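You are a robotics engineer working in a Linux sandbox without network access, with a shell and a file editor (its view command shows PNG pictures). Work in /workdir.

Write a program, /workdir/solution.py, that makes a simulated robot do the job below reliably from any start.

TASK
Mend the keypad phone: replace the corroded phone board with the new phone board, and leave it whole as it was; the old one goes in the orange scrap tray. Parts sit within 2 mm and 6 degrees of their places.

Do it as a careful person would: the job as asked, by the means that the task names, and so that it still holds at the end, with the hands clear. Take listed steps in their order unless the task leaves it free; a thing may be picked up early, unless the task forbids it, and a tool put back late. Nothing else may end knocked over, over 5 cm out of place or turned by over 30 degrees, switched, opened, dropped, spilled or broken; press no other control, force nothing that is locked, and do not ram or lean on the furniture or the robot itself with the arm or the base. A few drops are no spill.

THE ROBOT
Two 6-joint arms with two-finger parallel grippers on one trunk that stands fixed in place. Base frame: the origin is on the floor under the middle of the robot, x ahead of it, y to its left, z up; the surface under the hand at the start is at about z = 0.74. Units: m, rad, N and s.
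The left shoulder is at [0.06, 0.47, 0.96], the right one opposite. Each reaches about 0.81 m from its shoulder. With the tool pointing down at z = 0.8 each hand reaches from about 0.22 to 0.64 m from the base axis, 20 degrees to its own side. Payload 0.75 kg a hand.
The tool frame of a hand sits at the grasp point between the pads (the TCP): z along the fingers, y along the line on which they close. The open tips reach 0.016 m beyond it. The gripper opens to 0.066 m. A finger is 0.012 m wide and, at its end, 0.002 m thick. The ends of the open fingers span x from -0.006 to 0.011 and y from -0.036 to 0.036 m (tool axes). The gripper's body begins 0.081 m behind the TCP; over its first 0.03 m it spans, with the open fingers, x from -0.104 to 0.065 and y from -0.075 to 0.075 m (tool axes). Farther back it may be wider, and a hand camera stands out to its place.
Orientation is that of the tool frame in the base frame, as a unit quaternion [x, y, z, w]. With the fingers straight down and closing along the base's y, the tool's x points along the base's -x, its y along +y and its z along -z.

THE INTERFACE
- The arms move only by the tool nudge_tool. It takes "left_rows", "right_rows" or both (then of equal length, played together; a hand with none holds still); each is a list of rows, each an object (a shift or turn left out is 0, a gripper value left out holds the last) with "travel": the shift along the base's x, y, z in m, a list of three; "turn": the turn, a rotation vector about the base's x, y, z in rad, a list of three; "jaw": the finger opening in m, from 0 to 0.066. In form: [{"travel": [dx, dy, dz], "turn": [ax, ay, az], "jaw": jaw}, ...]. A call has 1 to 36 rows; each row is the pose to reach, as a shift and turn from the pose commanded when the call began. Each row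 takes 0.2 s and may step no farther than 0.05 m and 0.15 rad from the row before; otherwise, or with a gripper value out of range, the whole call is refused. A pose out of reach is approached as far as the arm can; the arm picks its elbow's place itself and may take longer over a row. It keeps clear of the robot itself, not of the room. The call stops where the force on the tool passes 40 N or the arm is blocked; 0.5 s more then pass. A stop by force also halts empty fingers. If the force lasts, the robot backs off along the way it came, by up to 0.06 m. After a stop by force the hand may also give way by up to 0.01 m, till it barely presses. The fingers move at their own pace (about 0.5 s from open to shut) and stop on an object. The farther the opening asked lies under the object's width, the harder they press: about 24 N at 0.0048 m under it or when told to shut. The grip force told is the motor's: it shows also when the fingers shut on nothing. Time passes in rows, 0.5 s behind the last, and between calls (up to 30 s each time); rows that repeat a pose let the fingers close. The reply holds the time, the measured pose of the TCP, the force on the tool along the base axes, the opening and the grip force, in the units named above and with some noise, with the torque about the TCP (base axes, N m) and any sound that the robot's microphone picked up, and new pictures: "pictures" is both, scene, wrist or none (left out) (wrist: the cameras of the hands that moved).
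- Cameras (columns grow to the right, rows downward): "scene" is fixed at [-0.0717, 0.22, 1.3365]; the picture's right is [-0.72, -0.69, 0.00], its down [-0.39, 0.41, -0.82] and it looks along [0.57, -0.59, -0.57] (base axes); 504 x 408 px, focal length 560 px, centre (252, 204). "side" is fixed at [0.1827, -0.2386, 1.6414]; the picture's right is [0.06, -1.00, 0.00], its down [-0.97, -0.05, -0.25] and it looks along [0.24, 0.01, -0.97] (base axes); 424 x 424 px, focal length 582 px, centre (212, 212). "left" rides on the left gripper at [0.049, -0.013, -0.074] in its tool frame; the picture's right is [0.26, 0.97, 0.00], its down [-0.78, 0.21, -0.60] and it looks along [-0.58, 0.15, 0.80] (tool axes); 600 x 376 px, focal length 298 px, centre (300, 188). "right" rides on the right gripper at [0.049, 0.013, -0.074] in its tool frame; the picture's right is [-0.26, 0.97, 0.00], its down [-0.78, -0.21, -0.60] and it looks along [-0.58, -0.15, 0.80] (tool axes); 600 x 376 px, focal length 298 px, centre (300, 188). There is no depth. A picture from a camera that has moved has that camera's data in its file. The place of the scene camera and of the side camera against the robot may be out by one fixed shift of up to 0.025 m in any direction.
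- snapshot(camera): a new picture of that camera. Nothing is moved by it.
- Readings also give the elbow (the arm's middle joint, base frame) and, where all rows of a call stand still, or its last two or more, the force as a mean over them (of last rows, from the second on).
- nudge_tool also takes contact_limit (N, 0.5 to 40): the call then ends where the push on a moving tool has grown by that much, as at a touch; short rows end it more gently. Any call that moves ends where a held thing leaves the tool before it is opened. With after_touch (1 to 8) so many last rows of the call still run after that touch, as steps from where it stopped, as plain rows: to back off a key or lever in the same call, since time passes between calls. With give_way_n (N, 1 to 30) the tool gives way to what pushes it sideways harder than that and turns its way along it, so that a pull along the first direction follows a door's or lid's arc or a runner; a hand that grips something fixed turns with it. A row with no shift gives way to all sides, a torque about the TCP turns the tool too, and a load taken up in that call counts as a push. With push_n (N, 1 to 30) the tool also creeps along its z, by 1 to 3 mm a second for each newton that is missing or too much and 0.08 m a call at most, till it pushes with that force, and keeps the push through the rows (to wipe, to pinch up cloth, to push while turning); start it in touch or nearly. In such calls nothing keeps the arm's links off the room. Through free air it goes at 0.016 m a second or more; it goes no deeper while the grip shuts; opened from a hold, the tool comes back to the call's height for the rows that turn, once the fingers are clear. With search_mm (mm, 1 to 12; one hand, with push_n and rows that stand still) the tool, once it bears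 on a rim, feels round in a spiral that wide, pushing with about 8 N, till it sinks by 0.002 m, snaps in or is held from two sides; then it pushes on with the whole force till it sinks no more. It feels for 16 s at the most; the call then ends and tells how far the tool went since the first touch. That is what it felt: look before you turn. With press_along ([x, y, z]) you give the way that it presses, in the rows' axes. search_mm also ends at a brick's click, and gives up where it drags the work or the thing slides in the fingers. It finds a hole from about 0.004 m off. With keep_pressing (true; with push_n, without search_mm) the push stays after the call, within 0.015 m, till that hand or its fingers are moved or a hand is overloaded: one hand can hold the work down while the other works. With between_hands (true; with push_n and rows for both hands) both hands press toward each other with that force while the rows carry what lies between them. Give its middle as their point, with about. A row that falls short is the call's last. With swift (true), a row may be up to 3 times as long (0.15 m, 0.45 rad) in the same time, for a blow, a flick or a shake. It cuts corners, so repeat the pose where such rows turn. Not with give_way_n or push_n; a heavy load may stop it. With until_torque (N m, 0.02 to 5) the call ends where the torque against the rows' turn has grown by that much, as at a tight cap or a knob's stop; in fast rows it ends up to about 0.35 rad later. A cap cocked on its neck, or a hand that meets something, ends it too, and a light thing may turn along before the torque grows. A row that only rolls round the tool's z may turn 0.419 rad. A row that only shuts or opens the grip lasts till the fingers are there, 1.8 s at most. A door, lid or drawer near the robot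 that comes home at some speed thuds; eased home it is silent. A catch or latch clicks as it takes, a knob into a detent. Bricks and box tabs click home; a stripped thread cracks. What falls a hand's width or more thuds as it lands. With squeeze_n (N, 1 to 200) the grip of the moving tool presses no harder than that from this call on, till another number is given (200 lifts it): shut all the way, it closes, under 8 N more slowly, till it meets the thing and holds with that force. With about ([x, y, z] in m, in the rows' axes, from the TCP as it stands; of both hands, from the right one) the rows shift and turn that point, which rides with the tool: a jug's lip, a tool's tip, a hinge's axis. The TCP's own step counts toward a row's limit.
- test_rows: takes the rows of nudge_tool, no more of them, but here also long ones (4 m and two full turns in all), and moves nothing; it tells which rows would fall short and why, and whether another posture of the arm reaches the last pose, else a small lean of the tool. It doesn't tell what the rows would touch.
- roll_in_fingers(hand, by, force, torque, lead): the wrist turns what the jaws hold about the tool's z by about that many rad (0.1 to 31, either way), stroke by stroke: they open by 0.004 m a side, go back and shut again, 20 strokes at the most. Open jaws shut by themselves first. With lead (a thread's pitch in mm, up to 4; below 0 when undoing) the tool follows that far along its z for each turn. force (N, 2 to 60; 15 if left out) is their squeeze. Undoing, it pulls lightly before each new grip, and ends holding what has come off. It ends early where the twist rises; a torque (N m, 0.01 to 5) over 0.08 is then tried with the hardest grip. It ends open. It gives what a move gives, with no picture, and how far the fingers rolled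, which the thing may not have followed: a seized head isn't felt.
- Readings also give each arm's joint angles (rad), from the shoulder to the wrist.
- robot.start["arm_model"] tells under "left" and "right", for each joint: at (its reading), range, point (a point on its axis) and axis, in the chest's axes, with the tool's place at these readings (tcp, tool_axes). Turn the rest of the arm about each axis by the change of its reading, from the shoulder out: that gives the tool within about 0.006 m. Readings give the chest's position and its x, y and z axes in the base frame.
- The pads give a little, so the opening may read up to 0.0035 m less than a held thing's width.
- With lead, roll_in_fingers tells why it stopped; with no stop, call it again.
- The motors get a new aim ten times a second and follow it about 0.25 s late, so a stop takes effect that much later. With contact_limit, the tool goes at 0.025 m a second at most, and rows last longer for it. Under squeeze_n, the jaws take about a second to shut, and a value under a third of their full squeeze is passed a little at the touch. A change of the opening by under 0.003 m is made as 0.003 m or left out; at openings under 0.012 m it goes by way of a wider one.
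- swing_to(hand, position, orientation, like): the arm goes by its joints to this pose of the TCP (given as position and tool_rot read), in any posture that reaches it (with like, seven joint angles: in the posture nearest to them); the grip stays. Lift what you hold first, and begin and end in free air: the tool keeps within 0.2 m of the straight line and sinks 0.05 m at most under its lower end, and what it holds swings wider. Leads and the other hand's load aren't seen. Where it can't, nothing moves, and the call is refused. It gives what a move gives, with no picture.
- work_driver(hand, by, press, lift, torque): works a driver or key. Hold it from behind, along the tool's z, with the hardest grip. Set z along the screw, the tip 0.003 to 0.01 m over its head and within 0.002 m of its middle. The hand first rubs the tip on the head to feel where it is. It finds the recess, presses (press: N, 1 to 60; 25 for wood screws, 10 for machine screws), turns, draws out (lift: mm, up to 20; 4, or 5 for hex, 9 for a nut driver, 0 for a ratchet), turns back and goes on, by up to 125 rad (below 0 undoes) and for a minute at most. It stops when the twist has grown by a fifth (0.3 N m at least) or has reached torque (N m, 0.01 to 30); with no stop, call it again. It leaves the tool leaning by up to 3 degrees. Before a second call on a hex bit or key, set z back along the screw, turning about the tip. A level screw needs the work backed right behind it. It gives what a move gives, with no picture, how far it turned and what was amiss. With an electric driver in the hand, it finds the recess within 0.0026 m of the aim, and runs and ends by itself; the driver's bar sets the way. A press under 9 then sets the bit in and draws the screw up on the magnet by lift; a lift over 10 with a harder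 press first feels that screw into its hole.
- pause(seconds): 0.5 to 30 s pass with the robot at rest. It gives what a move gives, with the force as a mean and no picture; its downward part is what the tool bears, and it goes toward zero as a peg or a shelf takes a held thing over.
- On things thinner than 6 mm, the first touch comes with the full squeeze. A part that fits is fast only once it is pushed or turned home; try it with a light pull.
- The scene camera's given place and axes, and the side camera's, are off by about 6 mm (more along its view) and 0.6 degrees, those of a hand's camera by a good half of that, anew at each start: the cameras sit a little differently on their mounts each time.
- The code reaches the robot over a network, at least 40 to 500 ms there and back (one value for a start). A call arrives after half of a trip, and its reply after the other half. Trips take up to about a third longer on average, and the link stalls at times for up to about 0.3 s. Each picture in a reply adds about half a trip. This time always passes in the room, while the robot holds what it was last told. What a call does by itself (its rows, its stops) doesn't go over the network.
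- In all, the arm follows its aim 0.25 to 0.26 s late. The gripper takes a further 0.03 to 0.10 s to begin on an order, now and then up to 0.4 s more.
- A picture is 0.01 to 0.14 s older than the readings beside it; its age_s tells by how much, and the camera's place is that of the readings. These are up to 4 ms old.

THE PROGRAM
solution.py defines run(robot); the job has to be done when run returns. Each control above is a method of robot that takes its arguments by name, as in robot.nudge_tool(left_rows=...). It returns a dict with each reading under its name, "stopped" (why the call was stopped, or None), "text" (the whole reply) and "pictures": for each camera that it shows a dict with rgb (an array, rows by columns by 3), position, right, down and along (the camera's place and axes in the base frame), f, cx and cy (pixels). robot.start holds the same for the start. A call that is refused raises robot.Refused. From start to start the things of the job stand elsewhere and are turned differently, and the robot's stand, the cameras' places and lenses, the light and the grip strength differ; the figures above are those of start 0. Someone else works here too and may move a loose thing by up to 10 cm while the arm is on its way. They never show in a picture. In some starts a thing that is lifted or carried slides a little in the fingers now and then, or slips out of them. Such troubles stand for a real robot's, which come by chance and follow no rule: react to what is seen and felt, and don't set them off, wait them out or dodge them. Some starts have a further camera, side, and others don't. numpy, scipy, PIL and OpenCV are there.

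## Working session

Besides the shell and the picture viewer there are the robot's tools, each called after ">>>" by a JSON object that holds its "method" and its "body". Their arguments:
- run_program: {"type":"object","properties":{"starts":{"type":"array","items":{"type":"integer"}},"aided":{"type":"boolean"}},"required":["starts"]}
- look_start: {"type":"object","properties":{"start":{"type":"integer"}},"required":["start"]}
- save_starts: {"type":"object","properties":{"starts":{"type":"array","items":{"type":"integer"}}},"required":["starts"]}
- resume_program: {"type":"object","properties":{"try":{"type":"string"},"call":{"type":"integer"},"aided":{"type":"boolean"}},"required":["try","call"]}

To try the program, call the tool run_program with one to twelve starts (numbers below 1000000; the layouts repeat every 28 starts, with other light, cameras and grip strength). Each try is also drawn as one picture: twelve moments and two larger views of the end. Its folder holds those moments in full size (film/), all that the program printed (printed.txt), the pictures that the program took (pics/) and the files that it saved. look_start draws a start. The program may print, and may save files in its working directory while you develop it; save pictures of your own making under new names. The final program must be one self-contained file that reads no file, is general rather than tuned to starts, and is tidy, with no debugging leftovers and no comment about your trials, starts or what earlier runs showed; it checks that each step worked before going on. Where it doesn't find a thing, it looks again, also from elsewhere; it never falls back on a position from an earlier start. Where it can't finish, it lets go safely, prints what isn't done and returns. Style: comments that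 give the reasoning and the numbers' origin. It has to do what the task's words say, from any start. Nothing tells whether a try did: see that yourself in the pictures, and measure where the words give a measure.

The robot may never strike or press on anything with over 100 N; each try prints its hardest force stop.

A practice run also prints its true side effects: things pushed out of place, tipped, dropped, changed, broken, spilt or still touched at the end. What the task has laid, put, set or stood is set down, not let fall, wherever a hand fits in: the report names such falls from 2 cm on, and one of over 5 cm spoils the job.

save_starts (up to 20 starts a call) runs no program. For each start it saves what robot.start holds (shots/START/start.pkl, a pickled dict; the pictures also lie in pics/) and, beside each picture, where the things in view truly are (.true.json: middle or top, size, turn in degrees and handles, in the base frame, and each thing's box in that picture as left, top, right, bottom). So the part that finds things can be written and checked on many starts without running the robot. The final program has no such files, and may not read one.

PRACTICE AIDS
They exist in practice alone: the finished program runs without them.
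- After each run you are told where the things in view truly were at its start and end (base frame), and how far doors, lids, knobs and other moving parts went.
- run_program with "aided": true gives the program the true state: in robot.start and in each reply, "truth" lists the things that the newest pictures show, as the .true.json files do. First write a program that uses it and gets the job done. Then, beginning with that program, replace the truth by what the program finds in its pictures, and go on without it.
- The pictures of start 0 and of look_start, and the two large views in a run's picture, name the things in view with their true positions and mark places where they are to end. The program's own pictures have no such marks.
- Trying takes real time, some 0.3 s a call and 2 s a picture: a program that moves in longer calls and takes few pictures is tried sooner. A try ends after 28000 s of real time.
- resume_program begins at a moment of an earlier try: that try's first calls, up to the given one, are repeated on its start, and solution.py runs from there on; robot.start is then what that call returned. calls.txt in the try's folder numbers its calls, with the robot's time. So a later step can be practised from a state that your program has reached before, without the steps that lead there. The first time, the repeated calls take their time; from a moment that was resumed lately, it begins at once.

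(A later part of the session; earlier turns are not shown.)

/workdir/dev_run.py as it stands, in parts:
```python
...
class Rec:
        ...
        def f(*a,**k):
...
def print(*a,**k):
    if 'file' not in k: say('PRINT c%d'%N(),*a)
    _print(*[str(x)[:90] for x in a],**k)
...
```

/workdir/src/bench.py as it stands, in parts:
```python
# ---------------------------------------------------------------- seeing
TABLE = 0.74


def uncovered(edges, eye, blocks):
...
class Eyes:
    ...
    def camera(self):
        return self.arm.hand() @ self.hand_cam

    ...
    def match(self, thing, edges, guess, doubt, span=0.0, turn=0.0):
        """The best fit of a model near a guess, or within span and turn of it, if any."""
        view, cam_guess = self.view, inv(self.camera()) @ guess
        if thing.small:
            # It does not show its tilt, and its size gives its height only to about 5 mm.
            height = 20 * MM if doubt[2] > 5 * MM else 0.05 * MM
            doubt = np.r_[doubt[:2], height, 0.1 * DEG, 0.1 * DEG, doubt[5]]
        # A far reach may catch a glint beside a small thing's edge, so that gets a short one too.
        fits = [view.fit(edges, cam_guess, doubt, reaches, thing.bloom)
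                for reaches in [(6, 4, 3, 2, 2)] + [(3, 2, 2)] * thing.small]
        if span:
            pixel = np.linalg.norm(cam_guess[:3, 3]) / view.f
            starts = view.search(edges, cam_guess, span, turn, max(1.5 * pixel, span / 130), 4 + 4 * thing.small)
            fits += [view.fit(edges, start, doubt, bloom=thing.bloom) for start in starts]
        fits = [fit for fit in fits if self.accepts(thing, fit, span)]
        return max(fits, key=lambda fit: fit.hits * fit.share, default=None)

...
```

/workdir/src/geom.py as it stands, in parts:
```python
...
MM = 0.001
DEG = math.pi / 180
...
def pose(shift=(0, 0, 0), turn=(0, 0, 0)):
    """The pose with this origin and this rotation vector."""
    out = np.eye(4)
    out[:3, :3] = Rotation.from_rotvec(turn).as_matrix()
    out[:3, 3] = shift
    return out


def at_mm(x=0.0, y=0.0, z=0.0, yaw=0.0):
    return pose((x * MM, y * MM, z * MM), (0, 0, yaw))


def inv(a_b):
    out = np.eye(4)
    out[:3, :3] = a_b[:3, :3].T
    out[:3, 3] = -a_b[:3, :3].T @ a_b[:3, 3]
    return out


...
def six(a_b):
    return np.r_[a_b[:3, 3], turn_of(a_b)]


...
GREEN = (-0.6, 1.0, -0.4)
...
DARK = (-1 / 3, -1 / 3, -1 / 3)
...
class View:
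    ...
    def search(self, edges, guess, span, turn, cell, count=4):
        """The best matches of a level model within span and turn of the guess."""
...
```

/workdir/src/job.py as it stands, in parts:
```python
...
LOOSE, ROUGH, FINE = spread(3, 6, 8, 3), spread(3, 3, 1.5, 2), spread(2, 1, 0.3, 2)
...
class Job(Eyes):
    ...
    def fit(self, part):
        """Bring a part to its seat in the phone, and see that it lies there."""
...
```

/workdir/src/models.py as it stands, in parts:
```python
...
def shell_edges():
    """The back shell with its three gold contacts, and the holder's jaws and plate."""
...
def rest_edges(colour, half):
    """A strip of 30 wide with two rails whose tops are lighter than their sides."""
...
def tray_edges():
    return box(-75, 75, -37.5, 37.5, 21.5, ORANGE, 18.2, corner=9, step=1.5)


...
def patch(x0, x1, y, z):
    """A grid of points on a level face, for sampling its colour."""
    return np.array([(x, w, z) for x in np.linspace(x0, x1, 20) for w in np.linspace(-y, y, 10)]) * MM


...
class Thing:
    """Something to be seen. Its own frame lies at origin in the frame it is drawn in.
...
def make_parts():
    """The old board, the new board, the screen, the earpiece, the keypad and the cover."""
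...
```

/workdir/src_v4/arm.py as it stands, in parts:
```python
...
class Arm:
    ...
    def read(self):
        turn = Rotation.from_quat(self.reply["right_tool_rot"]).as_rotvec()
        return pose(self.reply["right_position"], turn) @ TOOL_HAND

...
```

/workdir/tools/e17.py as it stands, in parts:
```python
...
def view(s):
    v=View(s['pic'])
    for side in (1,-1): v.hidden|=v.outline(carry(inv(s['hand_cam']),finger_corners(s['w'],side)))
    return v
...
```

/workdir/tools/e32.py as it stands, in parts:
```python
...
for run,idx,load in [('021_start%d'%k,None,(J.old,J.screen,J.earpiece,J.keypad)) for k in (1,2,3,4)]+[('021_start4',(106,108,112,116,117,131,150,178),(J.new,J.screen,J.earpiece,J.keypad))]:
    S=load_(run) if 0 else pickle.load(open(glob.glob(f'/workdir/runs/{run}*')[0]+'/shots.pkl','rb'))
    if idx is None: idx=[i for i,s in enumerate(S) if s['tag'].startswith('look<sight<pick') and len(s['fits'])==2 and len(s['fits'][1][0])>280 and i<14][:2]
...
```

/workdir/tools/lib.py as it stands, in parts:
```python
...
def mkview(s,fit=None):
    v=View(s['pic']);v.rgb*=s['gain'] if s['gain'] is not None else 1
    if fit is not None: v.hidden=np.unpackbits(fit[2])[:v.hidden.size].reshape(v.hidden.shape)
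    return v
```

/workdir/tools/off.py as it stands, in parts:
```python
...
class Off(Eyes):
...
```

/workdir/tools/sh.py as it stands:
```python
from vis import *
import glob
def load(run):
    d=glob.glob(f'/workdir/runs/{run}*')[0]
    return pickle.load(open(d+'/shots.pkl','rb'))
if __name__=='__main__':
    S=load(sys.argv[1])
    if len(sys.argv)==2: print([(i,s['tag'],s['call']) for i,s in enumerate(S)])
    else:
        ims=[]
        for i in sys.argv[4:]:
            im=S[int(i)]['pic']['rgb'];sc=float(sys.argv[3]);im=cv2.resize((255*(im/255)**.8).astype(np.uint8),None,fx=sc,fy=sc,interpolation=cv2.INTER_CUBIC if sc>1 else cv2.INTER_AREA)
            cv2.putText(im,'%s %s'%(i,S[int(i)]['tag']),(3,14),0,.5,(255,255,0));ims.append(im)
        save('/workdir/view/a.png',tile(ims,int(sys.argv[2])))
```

```bash
cd /workdir && cat dev_run.py dev_x.py build.sh drill.sh; cat tools/s.sh tools/o.sh tools/r.sh
```

```text
# ======== dev wrapper
import pickle,sys,traceback,os,time
np.set_printoptions(suppress=True,linewidth=200,precision=2)
OUT=open('out.txt','w')
def say(*a): print(*a,file=OUT,flush=True)
def s6(T):
    s=six(T) if np.ndim(T)==2 else T
    return '[%s|%s]'%(' '.join('%.1f'%v for v in s[:3]*1e3),' '.join('%.1f'%v for v in s[3:]/DEG))
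class Rec:
    def __init__(s,robot): s.r=robot;s.start=robot.start;s.Refused=robot.Refused;s.log=[];s.n0=0;s.pic=None
    def __getattr__(s,n):
        def f(*a,**k):
            drop=n=='nudge_tool' and J and J.held and K-1 in DROPS and 'right_rows' in k and np.linalg.norm(k['right_rows'][-1]['travel'][:2])>0.05
            if drop:
                d=DROPS.pop(K-1);rows=k['right_rows'];end=np.array(rows[-1]['travel']);d=d*MM if d>1 else d*np.linalg.norm(end);u=min(d/np.linalg.norm(end),1);m=max(1,round(u*(len(rows)-2)))
                tu=np.array(rows[-1]['turn']);new=[dict(travel=(end*u*(j+1)/m).tolist(),turn=(tu*u*(j+1)/m).tolist()) for j in range(m)]
                new+=[dict(travel=(end*f).tolist(),turn=(tu*f).tolist(),jaw=min(J.held.width+8*MM,OPEN)) for f in np.minimum(u+np.array([1,2,2,2])*0.025/np.linalg.norm(end),1)]
                say('DROP',J.held.name,d);k['right_rows']=new;r=s.r.nudge_tool(**k);s.log.append((n,k,{}))
                k=dict(right_rows=[dict(jaw=0.0)]*3,pictures='none')
            r=getattr(s.r,n)(*a,**k)
            if drop: r['stopped']='dropped for practice'
            s.log.append((n,k,{a:b for a,b in r.items() if a!='pictures'}))
            if r.get('pictures'): s.pic=r['pictures']
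            if r.get('heard') or r.get('stopped'): say('   !!',s.n0+len(s.log),r.get('heard'),r.get('stopped'))
            return r
        return f
SHOTS=[];J=None
def N(): return J.robot.n0+len(J.robot.log)
def chain():
    f=sys._getframe(2);o=[]
    while f:
        n=f.f_code.co_name
        if n in('bring','run'):break
        if n=='<lambda>' or n=='<genexpr>': f=f.f_back;continue
        if not n.startswith('w_'):o.append(n)
        f=f.f_back
    return '<'.join(o[:3])
def wrap(cls,name):
    def deco(g):
        orig=getattr(cls,name)
        def w_(s,*a,**k): return g(orig,s,*a,**k)
        setattr(cls,name,w_)
    return deco
_V=View.__init__
def w_init(s,p):
    _V(s,p)
    if J is not None: SHOTS.append(dict(tag=chain(),pic=dict(p,rgb=np.array(p['rgb'])),hand=J.arm.hand(),read=J.arm.read(),w=J.arm.width(),hand_cam=J.hand_cam,call=N(),fits=[],gain=J.gain))
View.__init__=w_init
FITS=[]
@wrap(Eyes,'accepts')
def w_acc(o,s,th,f,sp):
    r=o(s,th,f,sp);FITS.append((f,r));return r
@wrap(Eyes,'match')
def w_match(o,s,th,edges,guess,*a,**k):
    FITS.clear();t=time.process_time();r=o(s,th,edges,guess,*a,**k)
    f=r or max((f for f,_ in FITS),key=lambda f:f.hits*f.share);T=s.camera()@f.pose
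    SHOTS[-1]['fits'].append((edges.astype(np.float32),f.pose,np.packbits(s.view.hidden)));SHOTS[-1]['gain']=s.gain
    say('  #%d c%d %s %s %d %.2f'%(len(SHOTS)-1,N(),chain(),th.name,f.hits,f.share),'' if r else 'BAD','d',s6(inv(guess)@T),'hand',s6(np.r_[carry(inv(T),s.arm.hand()[:3,3]),turn_of(inv(T)@s.arm.hand()@at_mm(yaw=math.pi*(s.arm.hand()[0,0]*T[0,0]<0)))]),'sd [','%.1fs'%(time.process_time()-t))
    return r
@wrap(Eyes,'measure_mount')
def w_mm(o,s):
    f=o(s);say('  mount',f.hits,s6(HAND_CAM@f.pose));return f
@wrap(Arm,'settle')
def w_settle(o,s,goal,*a,**k):
    n=N();e=gap(goal,s.hand());r=o(s,goal,*a,**k);say('    settle %d calls'%(N()-n),s6(e),'->',s6(gap(goal,s.hand())),'b %.1f'%s.bearing());return r
@wrap(Arm,'move')
def w_move(o,s,goal,*a,**k):
    e=gap(s.hand(),goal);r=o(s,goal,*a,**k);say('    move c%d'%N(),chain(),s6(e),'err',s6(gap(goal,s.hand())),'b %.1f w %.1f'%(s.bearing(),s.width()*1e3));return r
@wrap(Arm,'sink')
def w_sink(o,s,d):
    h=s.hand();r=o(s,d);say('    sink c%d %.1f'%(N(),d*1e3),s6(gap(h,s.hand())),'b %.1f'%s.bearing());return r
@wrap(Arm,'jaws')
def w_jaws(o,s,*a,**k):
    h=s.hand();r=o(s,*a,**k);say('    jaws c%d'%N(),s6(gap(h,s.hand())),'w %.1f g %.1f b %.1f'%(s.width()*1e3,s.reply['right_grasp_force'],s.bearing()));return r
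@wrap(Arm,'press')
def w_press(o,s,d):
    h=s.hand();r=o(s,d);say('    press c%d'%N(),s6(gap(h,s.hand())),'b %.1f'%s.bearing());return r
@wrap(Arm,'deepen')
def w_deepen(o,s,d):
    h=s.hand();r=o(s,d);say('    deepen c%d'%N(),s6(gap(h,s.hand())),'b %.1f'%s.bearing());return r
@wrap(Arm,'slide')
def w_rub(o,s,d):
    h=s.hand();r=o(s,d);say('    slide c%d'%N(),d[:2]*1e3,s6(gap(h,s.hand())),'b %.1f'%s.bearing());return r
@wrap(Arm,'correct')
def w_corr(o,s,t):
    o(s,t)
    if t[2]: say('  YAW %.2f'%(t[2]/DEG))
@wrap(Job,'see_seat')
def w_off(o,s,part):
    r=o(s,part)
    if s.held: say('  OFF c%d'%N(),part.name,s6(inv(s.phone.pose@s.home(part))@part.pose),'b %.1f'%s.arm.bearing())
@wrap(Job,'feel_under')
def w_feel(o,s,part):
    z=part.pose[2,3];o(s,part);say('  FELT %.1f'%((part.pose[2,3]-z)*1e3),part.name)
@wrap(Job,'seated')
def w_seated(o,s,part):
    r=o(s,part);off=inv(s.phone.pose@s.home(part))@part.pose
    say('  SEATED',r,'held' if s.held else 'free','%.2f'%(1e3*np.max(carry(off,part.corners)[:,2]-part.corners[:,2])),part.name,s6(off));return r
CL=[]
@wrap(Job,'clearance')
def w_cl(o,s,p,w):
    r=o(s,p,w)
    if len(p)==156: CL.append(r)
    return r
@wrap(Job,'choose_hold')
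def w_ch(o,s,form):
    CL.clear();o(s,form);say('  HOLD',form.name,form.hold_number,form.failed_holds,'/'.join('%.1f'%(c*1e3) for c in CL),s6(inv(s.phone.pose)@form.pose))
_print=print
def print(*a,**k):
    if 'file' not in k: say('PRINT c%d'%N(),*a)
    _print(*[str(x)[:90] for x in a],**k)
def checkpoint(k):
    st={a:(b.pose,{p.name:v for p,v in b.load.items()}) if isinstance(b,Thing) else [p.name for p in b] if isinstance(b,list) else b for a,b in vars(J).items() if a not in('robot','arm','view','held','on_board','stray','overview')}
    pickle.dump(dict(k=k,n=N(),st=st,aim=J.arm.aim,var=J.arm.aim_variance,lean=J.arm.lean.as_rotvec(),model=J.robot.start['arm_model'],q=J.arm.joints(),clock=J.arm.reply['clock']),open('cp%d.pkl'%k,'wb'))
    say('CHECKPOINT',k,'call',N())
def restore(robot):
    import glob
    q=np.array(robot.start['right_joint angles'])[JOINTS];best=None
    for f in sorted(glob.glob('/workdir/runs/*/cp*.pkl')):
        c=pickle.load(open(f,'rb'));d=abs(c['q']-q).max()+abs(c['clock']-robot.start['clock'])*1e-5
        if best is None or d<=best[0]: best=d,c,f
    say('restore',best[2],best[0]);return best[1]
_run=run;K=0;CP=None
@wrap(Job,'__init__')
def w_jinit(o,s,robot):
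    global J
    o(s,robot);J=s
@wrap(Job,'prepare')
def w_prepare(o,s):
    c=CP
    if not c: return o(s)
    names={t.name:t for t in vars(J).values() if isinstance(t,Thing)}
    for a,b in c['st'].items():
        t=getattr(J,a,None)
        if isinstance(t,Thing): t.pose=b[0];t.load={names[n]:v for n,v in b[1].items()}
        else: setattr(J,a,[names[n] for n in b] if isinstance(b,list) else b)
    J.arm.aim=c['aim'];J.arm.aim_variance=c['var'];J.arm.lean=Rotation.from_rotvec(c['lean'])
class Halt(Exception): pass
@wrap(Job,'bring')
def w_bring(o,s,action,part):
    global K
    if not J.held: J.arm.relax();checkpoint(K)
    if K>=STOP: J.withdraw();raise Halt()
    say('STEP',K,part.name);K+=1
    return o(s,action,part)
def run(robot):
    global K,CP
    rec=Rec(robot);t0=time.time()
    if robot.start['clock']>1:
        CP=restore(robot);robot.start['arm_model']=CP['model'];rec.n0=CP['n'];K=CP['k']
    try: _run(rec)
    except Halt: pass
    except Exception as e:
        say(traceback.format_exc());print('CRASH',repr(e)[:200])
    finally:
        print('calls',N(),'pics',len(SHOTS),'%ds'%(time.time()-t0))
        pickle.dump(SHOTS,open('shots.pkl','wb'));pickle.dump(rec.log,open('log.pkl','wb'))
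STOP=99
RNG=np.random.default_rng(os.getpid()+int(time.time()))
DROPS={}   # step -> distance (mm) into the first long carry at which the jaws are opened, to practise recovery
# drill: drop each part several times on its way between phone and rest, and recover it
def drill(part,n):
    for k in range(n):
        try:
            if not J.held:
                J.locate(part);J.pick(part,J.facing(part));J.look()
            host,x={J.cover:(J.green,-10),J.keypad:(J.grey,-50),J.screen:(J.grey,25),J.old:(J.tray,-4.5),J.new:(J.blue,-4.5),J.earpiece:(None,0)}[part]
            ends=[upright(J.phone.pose)@part.seat,upright(host.pose)@at_mm(x) if host else J.bare_place(part)]
            if part is J.old: ends[1]=ends[1]@at_mm(30,-55)
            if RNG.random()<.5 and part is not J.old or part is J.new: ends=ends[::-1]
            if part is J.new and RNG.random()<.2: ends=ends[::-1]
            J.travel(J.bringing(ends[0]))
            DROPS[K-1]=RNG.uniform(.05,.9)
            say('DRILL',part.name,k)
            J.travel(J.bringing(ends[1]))
        except Mishap as m: say('PRINT',m)
        DROPS.clear();n0=N();notes=[]
        for f in range(7):
            try:
                J.recover(J.remove,part)
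                if part is J.old and k<n-1 and not J.held:
                    J.locate(part)
                    if J.in_tray(part): J.stray=None;_print('old board in tray');return
                    J.pick(part,J.facing(part));J.look();J.stray=None
                else: J.remove(part)
                break
            except Mishap as m: say('PRINT c%d'%N(),m);notes.append(str(m)[-22:])
        else:
            _print('FAILED',part.name,k);say('FAILED');raise Halt()
        say('RECOVERED',N()-n0);RES.append('%s%d:%d'%(part.name.split()[0][:3],len(notes),N()-n0))
RES=[]
_print0=_print
def _print(*a,**k):
    if 'slipped' not in a[0]: _print0(*a,**k)
def w_work(s):
    global K
    s.prepare()
    try:
        for part in (s.cover,s.keypad,s.earpiece,s.screen,s.old,s.new):
            if part in s.removed: continue
            n=DRILLS.get(part.name,0)
            if n:
                s.arm.relax();checkpoint(K);K+=1
                drill(part,n)
                if part is not s.new: s.removed.append(part)
            elif part is not s.new: s.bring(s.remove,part)
    finally: _print(' '.join(RES))
    s.withdraw();raise Halt()
Job.work=w_work
#!/bin/bash
cd /workdir
cat src/geom.py src/arm.py src/models.py src/bench.py src/job.py dev_run.py > solution.py
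[ -n "$1" ] && echo "$1" >> solution.py
python3 -m py_compile solution.py && python3 -m pyflakes solution.py 2>/dev/null | head
#!/bin/bash
# ./drill.sh cover keypad earpiece screen old new  (numbers of drops)
cd /workdir; ./build.sh "DRILLS={'front cover':$1,'keypad':$2,'earpiece':$3,'screen':$4,'old board':$5,'new board':$6}"; cat dev_x.py >> solution.py; python3 -m py_compile solution.py
#!/bin/bash
# summary of runs
for d in /workdir/runs/$1*/; do echo "== $(basename $d)"; grep 'STEP\|!!\|PRINT\|SEATED\|YAW\|FELT\|DROP' $d/out.txt | sed 's/-\?\b0\.0\b/0/g' | awk '/STEP/{printf "\n%s%s:",$2,$3;next} /SEATED True free/{if($0!~/cover|board/ && 1){printf " f%.1f",$4;next}} /SEATED/{sub(/ *SEATED /,"");sub(/True/,"T");sub(/False/,"F");sub(/held /,"");sub(/(new board|screen|earpiece|keypad|front cover) /,"");printf " %s;",$0;next} {sub(/^ */,"");printf " <%s>",substr($0,1,70)}'; echo; done
#!/bin/bash
# tools/o.sh RUN [from-pattern] : compact log
f=$(ls -d /workdir/runs/$1*/ | head -1)out.txt
sed -n "/${2:-.}/,\$p" $f | sed 's/ sd \[.*//; s/-\?\b0\.0\b/0/g' | grep -v '^  File\|^    [a-z_A-Z.]*(\|^    [~^]\|^    raise\|^    self' | cut -c1-170
#!/bin/bash
# tools/r.sh RUN : what happened after the first trouble
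tools/o.sh $1 "${2:-PRINT}" | grep "#\|jaws\|PRINT\|FELT\|DROP\|STEP\|HOLD" | grep -v "seek.*BAD" | sed 's/measure<//; s/ d \[[^]]*\]//' | cut -c1-${3:-105}
```

```bash
cd /workdir
tools/o.sh 041_start27 | head -60; ls runs | tail -12; cat tools/ov.py tools/off.py tools/lib.py
```

```text
    move c2 look_from<calibrate<prepare [70.1 227.5 -72.2|0.2 -0.3 -0.1] err [-0.2 1.6 -1.4|0 0.3 0.1] b -0.5 w 66.0
  mount 93 [-2.3 1.9 -0.2|0 0 0.1]
  #0 c3 measure<scan_for<calibrate phone 300 0.96  d [45.4 -103.7 5.1|-2.4 -3.3 -0.8] hand [-125.9 94.1 195.3|2.4 3.7 0.9]
    move c4 look_from<calibrate<prepare [0.2 -181.6 1.4|-2.4 -3.6 -0.1] err [-0.9 -3.6 -0.3|0.6 -0.8 -0.2] b 0.2 w 66.0
  mount 83 [-2.3 1.9 -0.1|-0.1 0 0.1]
  #1 c5 measure<scan_for<calibrate phone 83 0.97  d [44.6 93.3 0.5|1.5 -1.0 -1.7] hand [-129.2 -92.1 200.6|-0.8 0.3 1.5]
  YAW 2.00
  #1 c5 measure<scan_for<survey phone 86 1.00  d [37.2 93.7 1.0|1.3 -0.3 0.3] hand [-127.7 -88.6 202.2|-2.1 0.5 1.6]
  #1 c5 measure<scan_for<survey new board 61 0.36 BAD d [65.3 95.1 0.1|-0.1 -0.2 0.8] hand [-156.9 -93.1 188.4|-0.8 0.5 1.0]
  #1 c5 measure<scan_for<survey grey rest 265 0.98  d [16.6 -15.0 9.3|-0.3 1.6 1.2] hand [-112.4 16.5 188.3|-0.6 -1.3 0.6]
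  #1 c5 measure<scan_for<survey green rest 223 0.83  d [21.0 -92.4 2.7|-0.9 -0.4 1.9] hand [-107.5 92.9 200.1|0.1 0.6 0]
  #1 c5 measure<scan_for<survey scrap tray 106 0.70 BAD d [52.0 113.5 -7.1|-0.1 1.0 2.1] hand [-150.8 -108.3 205.0|-0.8 -0.7 -0.3]
    move c6 look_from<survey<prepare [0.9 233.6 0.3|0.8 -0.3 -1.9] err [-2.1 1.0 -0.8|-1.5 0.6 0.3] b -0.8 w 66.0
  #2 c7 measure<scan_for<survey new board 322 0.98  d [24.4 -44.6 6.7|-0.7 0 5.5] hand [-111.9 53.3 181.6|-0.7 0.7 -5.2]
  #2 c7 measure<scan_for<survey scrap tray 187 1.00  d [26.1 59.9 5.3|-1.1 0 -4.2] hand [-113.4 -72.0 193.6|-0.5 0.6 4.5]
CHECKPOINT 0 call 8
    move c9 travel<visit<locate [129.2 -140.6 -110.3|1.6 -0.5 0] err [2.7 -2.4 1.4|1.6 -0.4 -0.5] b -0.4 w 66.0
    move c10 travel<visit<locate [-2.7 2.4 -21.4|-1.6 0.4 0.5] err [0.3 2.7 1.0|-0.1 -0.1 0] b -0.6 w 66.0
  #3 c11 measure<spot<visit phone 228 0.54 BAD d [2.4 -1.4 9.9|-0.4 1.6 1.3] hand [-3.7 3.7 60.0|0.2 -1.6 -1.4]
  #3 c11 measure<spot<visit phone 102 0.86  d [6.4 1.6 -2.1|1.4 0.8 1.7] hand [-7.1 3.0 72.0|-1.6 -0.9 -1.7]
  #3 c11 measure<locate<drill front cover 126 0.67  d [-7.2 -1.0 7.8|0 -1.0 -0.6] hand [0.5 4.0 24.7|-1.6 0.1 -1.1]
    move c12 grip<pick<drill [-0.2 -4.0 -11.6|1.5 -0.1 1.1] err [0.5 -0.2 0.8|0.1 -0.1 0.1] b 1.0 w 61.0
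  #4 c13 measure<sight<grip phone 173 0.43 BAD d [1.2 1.1 -1.4|0.5 0.3 -0.1] hand [-8.5 -1.8 62.5|-0.4 -1.4 -0.4]
  #4 c13 measure<sight<grip front cover 148 0.95  d [-2.3 -0.5 3.8|0 0.9 0.7] hand [2.6 0.3 10.1|0.2 -1.0 -0.6]
    settle 1 calls [2.6 0.4 -1.0|0.2 -1.0 -0.6] -> [-0.5 -0.1 -0.7|0 -0.3 -0.3] b -1.1
    move c15 grip<pick<drill [0.5 0.1 -8.9|0 0.3 0.3] err [1.5 0.6 1.6|0 -0.2 -0.3] b -0.4 w 61.0
    settle 12 calls [1.5 0.6 3.1|0 -0.2 -0.3] -> [-0.1 0.1 0.8|-0.2 0.1 0.1] b -0.4
  #5 c29 measure<sight<close_on phone 171 0.42 BAD d [-0.1 1.3 0.8|0.2 0.3 0] hand [-9.8 -2.5 51.1|-0.4 -0.5 0.3]
  #5 c29 measure<sight<close_on front cover 159 1.00  d [-0.2 0.7 0.1|-0.1 0.6 -0.1] hand [0.1 -0.6 0.8|0 -0.7 0.3]
    settle 12 calls [0.1 -0.6 0.8|0 -0.7 0.3] -> [-0.2 0.1 -0.3|0.2 -0.6 0] b 0
  #6 c43 measure<sight<close_on phone 170 0.41 BAD d [-0.3 0.2 1.7|0 0.3 -0.1] hand [-9.8 -0.9 49.6|0 -0.5 0.1]
  #6 c43 measure<sight<close_on front cover 152 1.00  d [-1.3 -0.6 0.1|-0.1 0.5 -0.1] hand [1.1 0.8 0.2|0.3 -1.1 0.1]
    settle 12 calls [1.1 0.8 0.2|0.3 -1.1 0.1] -> [0 0.1 -0.6|0.2 -1.0 0.1] b -0.6
  #7 c57 measure<sight<close_on phone 170 0.41 BAD d [-1.3 1.2 1.2|0.2 0.1 -0.2] hand [-9.6 -2.3 49.4|-0.3 -0.1 0.1]
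  #7 c57 measure<sight<close_on front cover 161 1.00  d [1.3 0.7 -0.2|0 0 -0.1] hand [-1.1 -0.5 -0.4|0.2 -1.0 0.2]
    jaws c58 [-0.8 0.4 0.1|-0.1 0 0] w 51.0 g 22.7 b 0.1
   !! 59 pop None
    move c59 pick<drill [0 0 4.0|0 0 0] err [-0.5 -0.4 -0.9|-0.1 0.2 0] b -1.1 w 51.0
    move c60 pick<drill [0.5 0.4 4.9|0.1 -0.2 0] err [0.1 -0.4 -1.7|-0.1 0.1 0] b -0.4 w 51.0
  #8 c61 check_hold<look<drill front cover 137 1.00  d [0 -0.2 0|-0.5 -0.3 0.1] hand [-1.9 0.1 -0.3|0.6 -0.6 0]
    move c62 travel<drill [0 0 3.1|0 0 0] err [-1.6 -0.9 -2.3|-0.2 0.3 0] b -1.7 w 51.0
    move c63 travel<drill [11.2 2.5 1.1|1.2 -1.0 0] err [-2.2 1.3 -1.2|0 0.3 0.1] b 0 w 51.0
DRILL front cover 0
DROP front cover 0.1192001074528781
   !! 65 None dropped for practice
PRINT a move was dropped for practice
PRINT c66 the front cover has slipped out of the fingers
    jaws c67 [-0.1 0.6 0.2|0.1 0 -0.1] w 4.7 g 0 b -0.2
    move c68 travel<recover<drill [0 0 7.3|0 0 0] err [-1.3 1.6 -2.3|0.1 0.5 0.1] b -1.0 w 4.7
    move c69 travel<recover<drill [1.3 -1.6 2.3|-1.7 1.0 -0.1] err [-0.1 -0.1 0.3|-0.3 -0.1 0.4] b -0.3 w 4.7
    move c70 travel<seek_around<seek [0 0 59.7|0 0 0] err [0.5 -0.4 -1.0|-0.1 -0.2 0.3] b -1.5 w 4.7
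    move c71 travel<seek_around<seek [-0.5 0.4 1.0|0.4 0.4 -0.3] err [-0.3 -0.3 0.1|0 0.2 0.1] b -1.0 w 66.0
  #9 c72 measure<spot<seek_around front cover 90 0.54 BAD d [17.9 19.8 2.3|-2.3 -1.3 7.8] hand [-20.3 -21.7 122.1|2.4 1.5 -7.3]
  #9 c72 measure<spot<seek_around front cover 98 0.57 BAD d [15.8 7.4 0.8|-2.5 2.9 7.9] hand [-25.0 -9.1 110.5|2.6 -2.7 -7.4]
  #9 c72 measure<spot<seek_around front cover 158 1.00  d [3.6 12.2 7.3|-1.8 1.6 8.1] hand [-9.9 -13.2 77.8|1.8 -1.4 -7.7]
  HOLD front cover 0 [] 24.2/28.7/25.4/23.1 [-30.5 -154.6 51.6|-1.7 1.6 7.8]
    move c73 travel<visit<locate [5.6 12.1 -40.1|0 -0.2 7.7] err [-2.3 1.4 0.7|0.2 0 0] b 0.8 w 66.0
    move c74 travel<visit<locate [2.3 -1.4 -20.7|-0.2 0 0] err [-0.9 0.7 -0.9|0.1 0.1 0] b 0.8 w 66.0
  #10 c75 measure<spot<visit front cover 162 1.00  d [2.3 3.2 0.6|0.5 -0.3 0.3] hand [-3.5 -2.7 16.9|1.3 -1.4 -0.3]
    move c76 grip<pick<remove [3.5 3.8 24.1|-1.5 1.1 0.3] err [1.1 -0.7 -1.2|-0.1 -0.1 -0.4] b -1.5 w 61.0
039_start19
039_start20
039_start22
039_start23
039_start24
039_start25
039_start26
039_start27
040_start25
040_start27
041_start25
041_start27
"python3 tools/ov.py RUN cols scale idx... : pictures with the fitted models"
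from lib import *
S=load(sys.argv[1]);sc=float(sys.argv[3]);ims=[]
for i in sys.argv[4:]:
    s=S[int(i)];v=mkview(s);v.rgb=v.rgb.clip(0,255)
    items=[]
    im=cv2.resize((255*(v.rgb/255)**.8).astype(np.uint8),None,fx=sc,fy=sc,interpolation=cv2.INTER_CUBIC if sc>1 else cv2.INTER_AREA)
    for f in s['fits']:
        v=mkview(s,f);idx,pl,n,fo,c=v.find_edges(f[0].astype(float),f[1],2)
        if len(idx)==0: continue
        px=v.project(carry(f[1],pl));m=fo-np.sum(n*px,1)
        for p,mm,cc in zip(px,m,c): cv2.circle(im,(int(p[0]*sc),int(p[1]*sc)),1,(0,255,0) if abs(mm)<1 and cc>2.7 else (255,0,255),-1)
    cv2.putText(im,'%s %s'%(i,s['tag']),(3,14),0,.5,(255,255,0));ims.append(im)
save('/workdir/view/a.png',tile(ims,int(sys.argv[2])))
"offline Eyes on a stored shot"
from lib import *
class Off(Eyes):
    def __init__(s,shot):
        s.s=shot;s.hand_cam=shot['hand_cam'];s.view=v=mkview(shot);s.held=None
        for side in (1,-1): v.hidden|=v.outline(carry(inv(s.hand_cam),finger_corners(shot['w'],side)))
        s.all=[]
    def camera(s): return s.s['hand']@s.hand_cam
    def accepts(s,th,f,sp):
        r=Eyes.accepts(s,th,f,sp);s.all.append((th,f,r));return r
def table_of(run):
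    import glob,pickle
    f=sorted(glob.glob('/workdir/runs/%s*/cp*.pkl'%run))
    return pickle.load(open(f[0],'rb'))['st']['table'] if f else 0.74
def draw(e,fits,sc=1.5):
    v=e.view;im=cv2.resize((255*(v.rgb.clip(0,255)/255)**.8).astype(np.uint8),None,fx=sc,fy=sc,interpolation=cv2.INTER_CUBIC)
    for th,f,r in fits:
        for p in v.project(carry(f.pose,th.edges[:,PLACE])): cv2.circle(im,(int(p[0]*sc),int(p[1]*sc)),1,(0,255,0) if r else (255,0,255),-1)
    return im
from sh import *
exec(''.join(open('/workdir/src/%s.py'%n).read() for n in ('geom','arm','models','bench','job')))
def mkview(s,fit=None):
    v=View(s['pic']);v.rgb*=s['gain'] if s['gain'] is not None else 1
    if fit is not None: v.hidden=np.unpackbits(fit[2])[:v.hidden.size].reshape(v.hidden.shape)
    return v
```

```bash
cd /workdir/tools && python3 ov.py 041_start27 2 1.5 3 4
```

```text
(no output)
```

View /workdir/view/a.png

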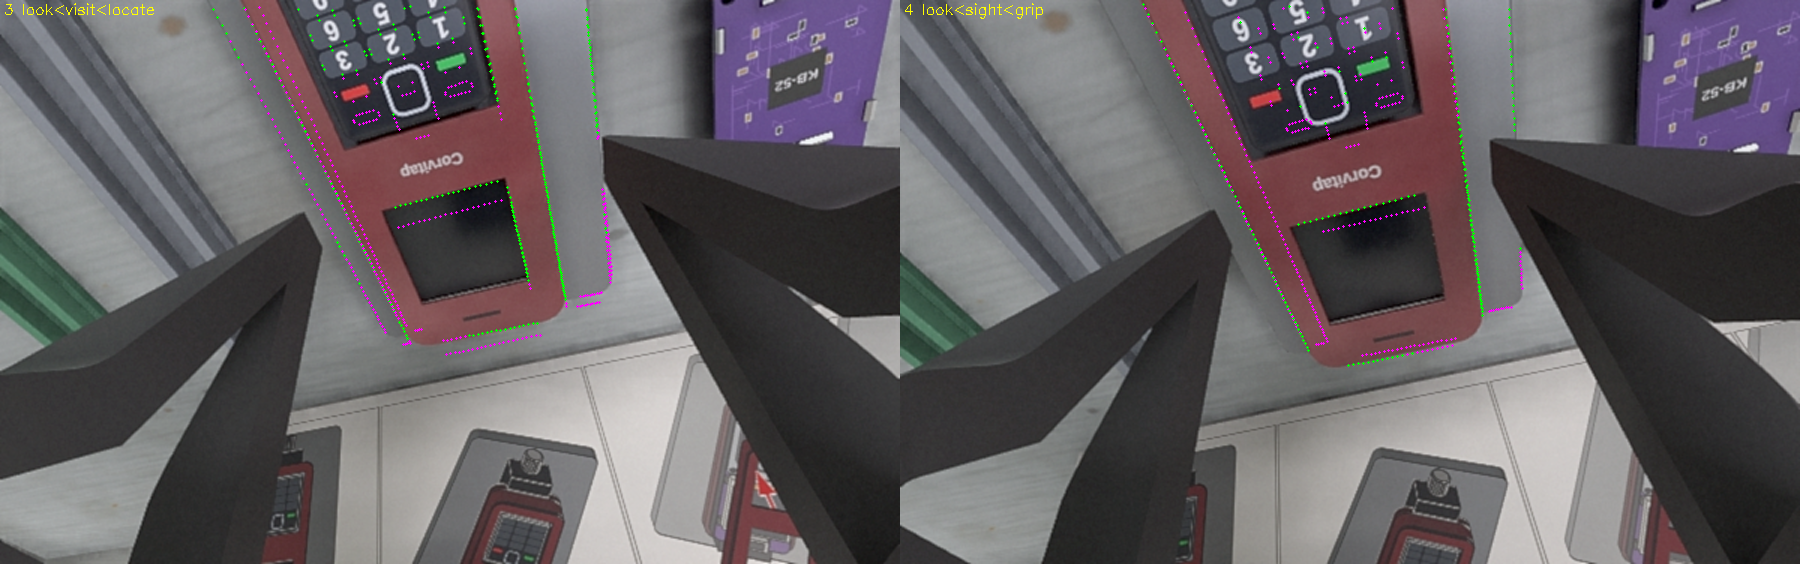

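```bash
cd /workdir && python3 - <<'E'
import re
p='src/bench.py';s=open(p).read()
s=s.replace('''            pixel = np.linalg.norm(cam_guess[:3, 3]) / view.f
            starts = view.search(edges, cam_guess, span, turn, max(1.5 * pixel, span / 130), 4 + 4 * thing.small)
            fits += [view.fit(edges, start, doubt, bloom=thing.bloom) for start in starts]
''','''            cell = max(1.5 * np.linalg.norm(cam_guess[:3, 3]) / view.f, span / 130)
            # From near by, a height that is 10 mm off changes the scale by a tenth, so three are tried.
            for lift in LIFTS if 10 * MM < span < 50 * MM and doubt[2] >= 3 * MM and not thing.small else (0,):
                starts = view.search(edges, cam_guess @ at_mm(z=lift), span, turn, cell, 4 + 4 * thing.small)
                fits += [view.fit(edges, start, doubt, bloom=thing.bloom) for start in starts]
''')
s=s.replace("TABLE = 0.74\n","TABLE = 0.74\nLIFTS = (0, 8, -8)\n")
open(p,'w').write(s)
E
cat > tools/visit_t.py <<'E'
from off import *
import glob,re,time
G=globals()
import lib
parts={p.name:p for p in make_parts()}
class R: start=None
things=dict(parts)
things['phone']=Thing("phone", shell_edges(), (-84, 84, 48, 0, 37))
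things['green rest']=Thing("green rest", rest_edges(GREEN, 100), (-100, 100, 15, 0, 12))
things['grey rest']=Thing("grey rest", rest_edges(DARK, 100), (-100, 100, 15, 0, 12), tint=(patch(-95, 95, 11, 10), colourless))
things['scrap tray']=Thing("scrap tray", tray_edges(), (-75, 75, 37.5, 0, 22), tint=(patch(-68, 68, 33, 4), orange))
lib.LIFTS=eval(sys.argv[1]);rng=np.random.default_rng(1);res={}
for run in sys.argv[2:]:
  for d in sorted(glob.glob('/workdir/runs/%s*'%run)):
    try: S=pickle.load(open(d+'/shots.pkl','rb'))
    except: continue
    seen=set();cnt={}
    for l in open(d+'/out.txt'):
        m=re.match(r'  #(\d+) c\d+ (\S+) ([a-z ]+) (\d+) (\S+) (BAD)?',l)
        if not m: continue
        i=int(m[1]);k=cnt[i]=cnt.get(i,-1)+1
        if 'spot<visit' not in m[2] or m[6] or float(m[5])<.87 or i in seen or m[3] not in things or m[3]=='earpiece': continue
        seen.add(i);s=S[i];f=s['fits'][k];e=Off(s);e.view=mkview(s,f);th=things[m[3]];T=e.camera()@f[1]
        g=T@pose(np.r_[rng.uniform(-8,8,2),rng.choice([-1,1])*rng.uniform(5,14)]*MM,np.r_[rng.normal(0,1,2),rng.normal(0,2)]*DEG)
        t=time.process_time();r=e.match(th,f[0].astype(float),g,ROUGH,15*MM,8*DEG);t=time.process_time()-t
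        off=None if r is None else six(inv(f[1])@r.pose)
        kind='miss' if r is None else 'ok' if np.all(abs(off[:3])<2.5*MM) else 'off' if np.all(abs(off[1:3])<2.5*MM) else 'WRONG'
        if kind=='WRONG': print(d[-11:],i,m[3],m[4],m[5],r.hits,'%.2f'%r.share,(off[:3]*1e3).round(1),(six(inv(T)@g)[:3]*1e3).round(1))
        res.setdefault(m[3],[]).append((kind,t))
for n,v in res.items(): print(n,{k:sum(a==k for a,_ in v) for k in('ok','off','miss','WRONG')},'%.2fs'%np.mean([t for _,t in v]))
E
cd tools; (python3 visit_t.py "(0,)" 024 > /tmp/a.txt 2>&1 &) ; python3 visit_t.py "(0,8,-8)" 024 | tail -30; sleep 1; echo; tail -12 /tmp/a.txt
```

```text
024_start11 35 scrap tray 80 1.00 74 0.99 [ 5.3 -3.1  3.9] [ 0.7 -3.6 13.7]
024_start13 32 scrap tray 81 1.00 72 1.00 [ 4.  -2.8  3.5] [ 3.9 -6.  12.3]
024_start16 30 scrap tray 69 1.00 67 0.93 [  1.8  12.3 -16.1] [ -6.4   0.2 -12.1]
phone {'ok': 101, 'off': 0, 'miss': 1, 'WRONG': 0} 0.33s
grey rest {'ok': 7, 'off': 5, 'miss': 0, 'WRONG': 0} 0.19s
scrap tray {'ok': 4, 'off': 0, 'miss': 0, 'WRONG': 3} 0.18s
new board {'ok': 7, 'off': 0, 'miss': 0, 'WRONG': 0} 0.23s
screen {'ok': 8, 'off': 0, 'miss': 0, 'WRONG': 0} 0.15s
keypad {'ok': 8, 'off': 0, 'miss': 0, 'WRONG': 0} 0.19s
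front cover {'ok': 7, 'off': 0, 'miss': 0, 'WRONG': 0} 0.15s
green rest {'ok': 0, 'off': 5, 'miss': 0, 'WRONG': 0} 0.21s
old board {'ok': 1, 'off': 0, 'miss': 0, 'WRONG': 0} 0.15s

024_start16 30 scrap tray 69 1.00 65 0.93 [  1.6  10.8 -14.3] [ -6.4   0.2 -12.1]
024_start17 32 scrap tray 76 1.00 59 0.89 [18.8  6.7 -8.3] [ 7.4  4.9 -9.2]
024_start18 33 scrap tray 85 1.00 61 0.77 [ 0.5  6.7 -8.3] [-2.4  5.  -9.2]
phone {'ok': 78, 'off': 0, 'miss': 23, 'WRONG': 1} 0.13s
grey rest {'ok': 4, 'off': 6, 'miss': 0, 'WRONG': 2} 0.07s
scrap tray {'ok': 1, 'off': 0, 'miss': 0, 'WRONG': 6} 0.06s
new board {'ok': 7, 'off': 0, 'miss': 0, 'WRONG': 0} 0.09s
screen {'ok': 8, 'off': 0, 'miss': 0, 'WRONG': 0} 0.06s
keypad {'ok': 8, 'off': 0, 'miss': 0, 'WRONG': 0} 0.08s
front cover {'ok': 7, 'off': 0, 'miss': 0, 'WRONG': 0} 0.06s
green rest {'ok': 1, 'off': 4, 'miss': 0, 'WRONG': 0} 0.08s
old board {'ok': 1, 'off': 0, 'miss': 0, 'WRONG': 0} 0.05s
```

```bash
cd /workdir && for d in runs/02[234]_* runs/039_*; do echo "$(basename $d) $(grep -m1 'spot<visit phone' $d/out.txt | sed 's/.* d \[\([^|]*\)|.*/P \1/')  $(grep -m1 'spot<visit green' $d/out.txt | sed 's/.* d \[\([^|]*\)|.*/G \1/') $(grep -m1 'spot<visit scrap' $d/out.txt | sed 's/.* d \[\([^|]*\)|.*/T \1/') $(grep -m1 'spot<in_tray' $d/out.txt | sed 's/.*tray \([0-9]* [0-9.]*\).* d \[\([^|]*\)|.*/\1 T2 \2/')"; done
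```

```text
022_start1 P 0.6 -2.6 5.1  G -0.0 1.2 4.4 T 2.6 0.4 2.9 144 1.00 T2 0.6 -3.2 -1.0
022_start2 P -0.6 -1.5 4.0  G 4.1 3.6 8.9 T 3.5 2.9 2.7 144 1.00 T2 0.9 2.9 -0.1
022_start3 P 0.6 1.0 1.3  G -4.8 2.0 1.4 T 0.9 2.1 1.2 133 1.00 T2 -1.5 -3.6 -0.1
022_start4 P 0.3 -0.6 -0.1  G -0.0 2.8 3.6 T -0.1 0.9 0.1 136 1.00 T2 -0.5 -0.5 -0.7
023_start10 P 2.2 2.2 2.7  G 13.5 4.5 5.0 T 4.6 6.7 3.0 140 1.00 T2 -1.4 -0.6 0.1
023_start5 P 0.4 1.2 -1.7  G 10.7 0.9 2.2 T 0.3 1.2 1.2 146 1.00 T2 -0.1 -0.1 -0.1
023_start6 P 0.6 0.3 1.5  G -0.0 1.2 1.5 T -0.1 1.5 0.6 139 1.00 T2 0.3 0.2 0.2
023_start7 P 0.9 -3.0 2.9  G 6.6 -0.1 7.8 T 2.8 -1.8 1.4 140 1.00 T2 0.5 1.5 -0.4
023_start8 P -0.1 -2.5 4.5  G -10.9 -2.7 4.9 T 2.9 -1.8 3.1 142 1.00 T2 -0.9 0.2 0.0
023_start9 P 0.7 -0.7 4.4  G 13.0 1.4 4.0 T 2.4 2.8 2.2 142 1.00 T2 -0.1 0.5 0.0
024_start11 P 3.8 -6.2 4.0  G 15.6 -3.8 3.6 T 4.5 -0.7 2.0 137 1.00 T2 -0.5 2.3 -1.2
024_start12 P 2.3 -3.1 2.3  G 5.0 -4.7 3.7 T 3.9 -2.0 2.0 133 1.00 T2 -0.3 1.1 -0.3
024_start13 P -1.5 3.5 2.9  G -2.4 0.9 4.7 T 1.8 1.0 1.7 134 1.00 T2 -0.6 -2.6 0.6
024_start14 P -0.5 4.3 1.5  G 12.7 3.5 4.6  
024_start15 P 0.7 0.2 0.1  G 12.6 -1.1 3.1 T 1.0 0.4 1.5 133 1.00 T2 -0.5 0.9 -0.7
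024_start16 P -0.7 0.4 12.5  G 12.9 -5.3 11.4 T 6.0 -5.1 3.4 148 1.00 T2 -0.3 -1.9 1.1
024_start17 P 1.9 -1.9 2.7  G -0.0 -2.5 4.2 T 2.7 -1.4 1.4 121 1.00 T2 -0.2 0.3 -0.1
024_start18 P -0.3 -0.7 1.0  G -0.0 4.2 3.7 T -0.7 1.8 1.3 127 1.00 T2 0.3 -0.3 -0.6
039_start19 P -1.0 1.7 -0.5  G -5.7 0.9 4.2 T -0.6 0.2 1.2 139 1.00 T2 0.0 -0.7 0.2
039_start20 P 3.6 -3.1 0.2  G 1.6 -5.6 1.6  
039_start22 P -0.7 -8.7 -0.2  G 4.1 -8.2 1.4  
039_start23 P 2.5 -0.6 5.3  G -8.4 2.7 4.7 T 2.5 2.4 1.8 137 1.00 T2 0.1 -0.7 -0.0
039_start24 P -0.3 1.4 1.1  G 4.1 1.5 2.7 T -0.0 1.5 1.1 133 1.00 T2 -0.0 -1.5 0.0
039_start25 P 0.4 0.2 0.9  G -0.0 3.8 4.0  109 0.94 T2 -2.0 3.8 -0.7
039_start26 P 1.1 -2.8 4.8  G -0.0 2.7 3.6 T -0.2 -0.6 -0.0 113 0.97 T2 1.8 2.2 1.3
039_start27 P 1.5 3.8 1.5  G 9.1 4.1 7.1 T 0.1 8.2 0.2 137 1.00 T2 -0.0 1.9 2.8
```

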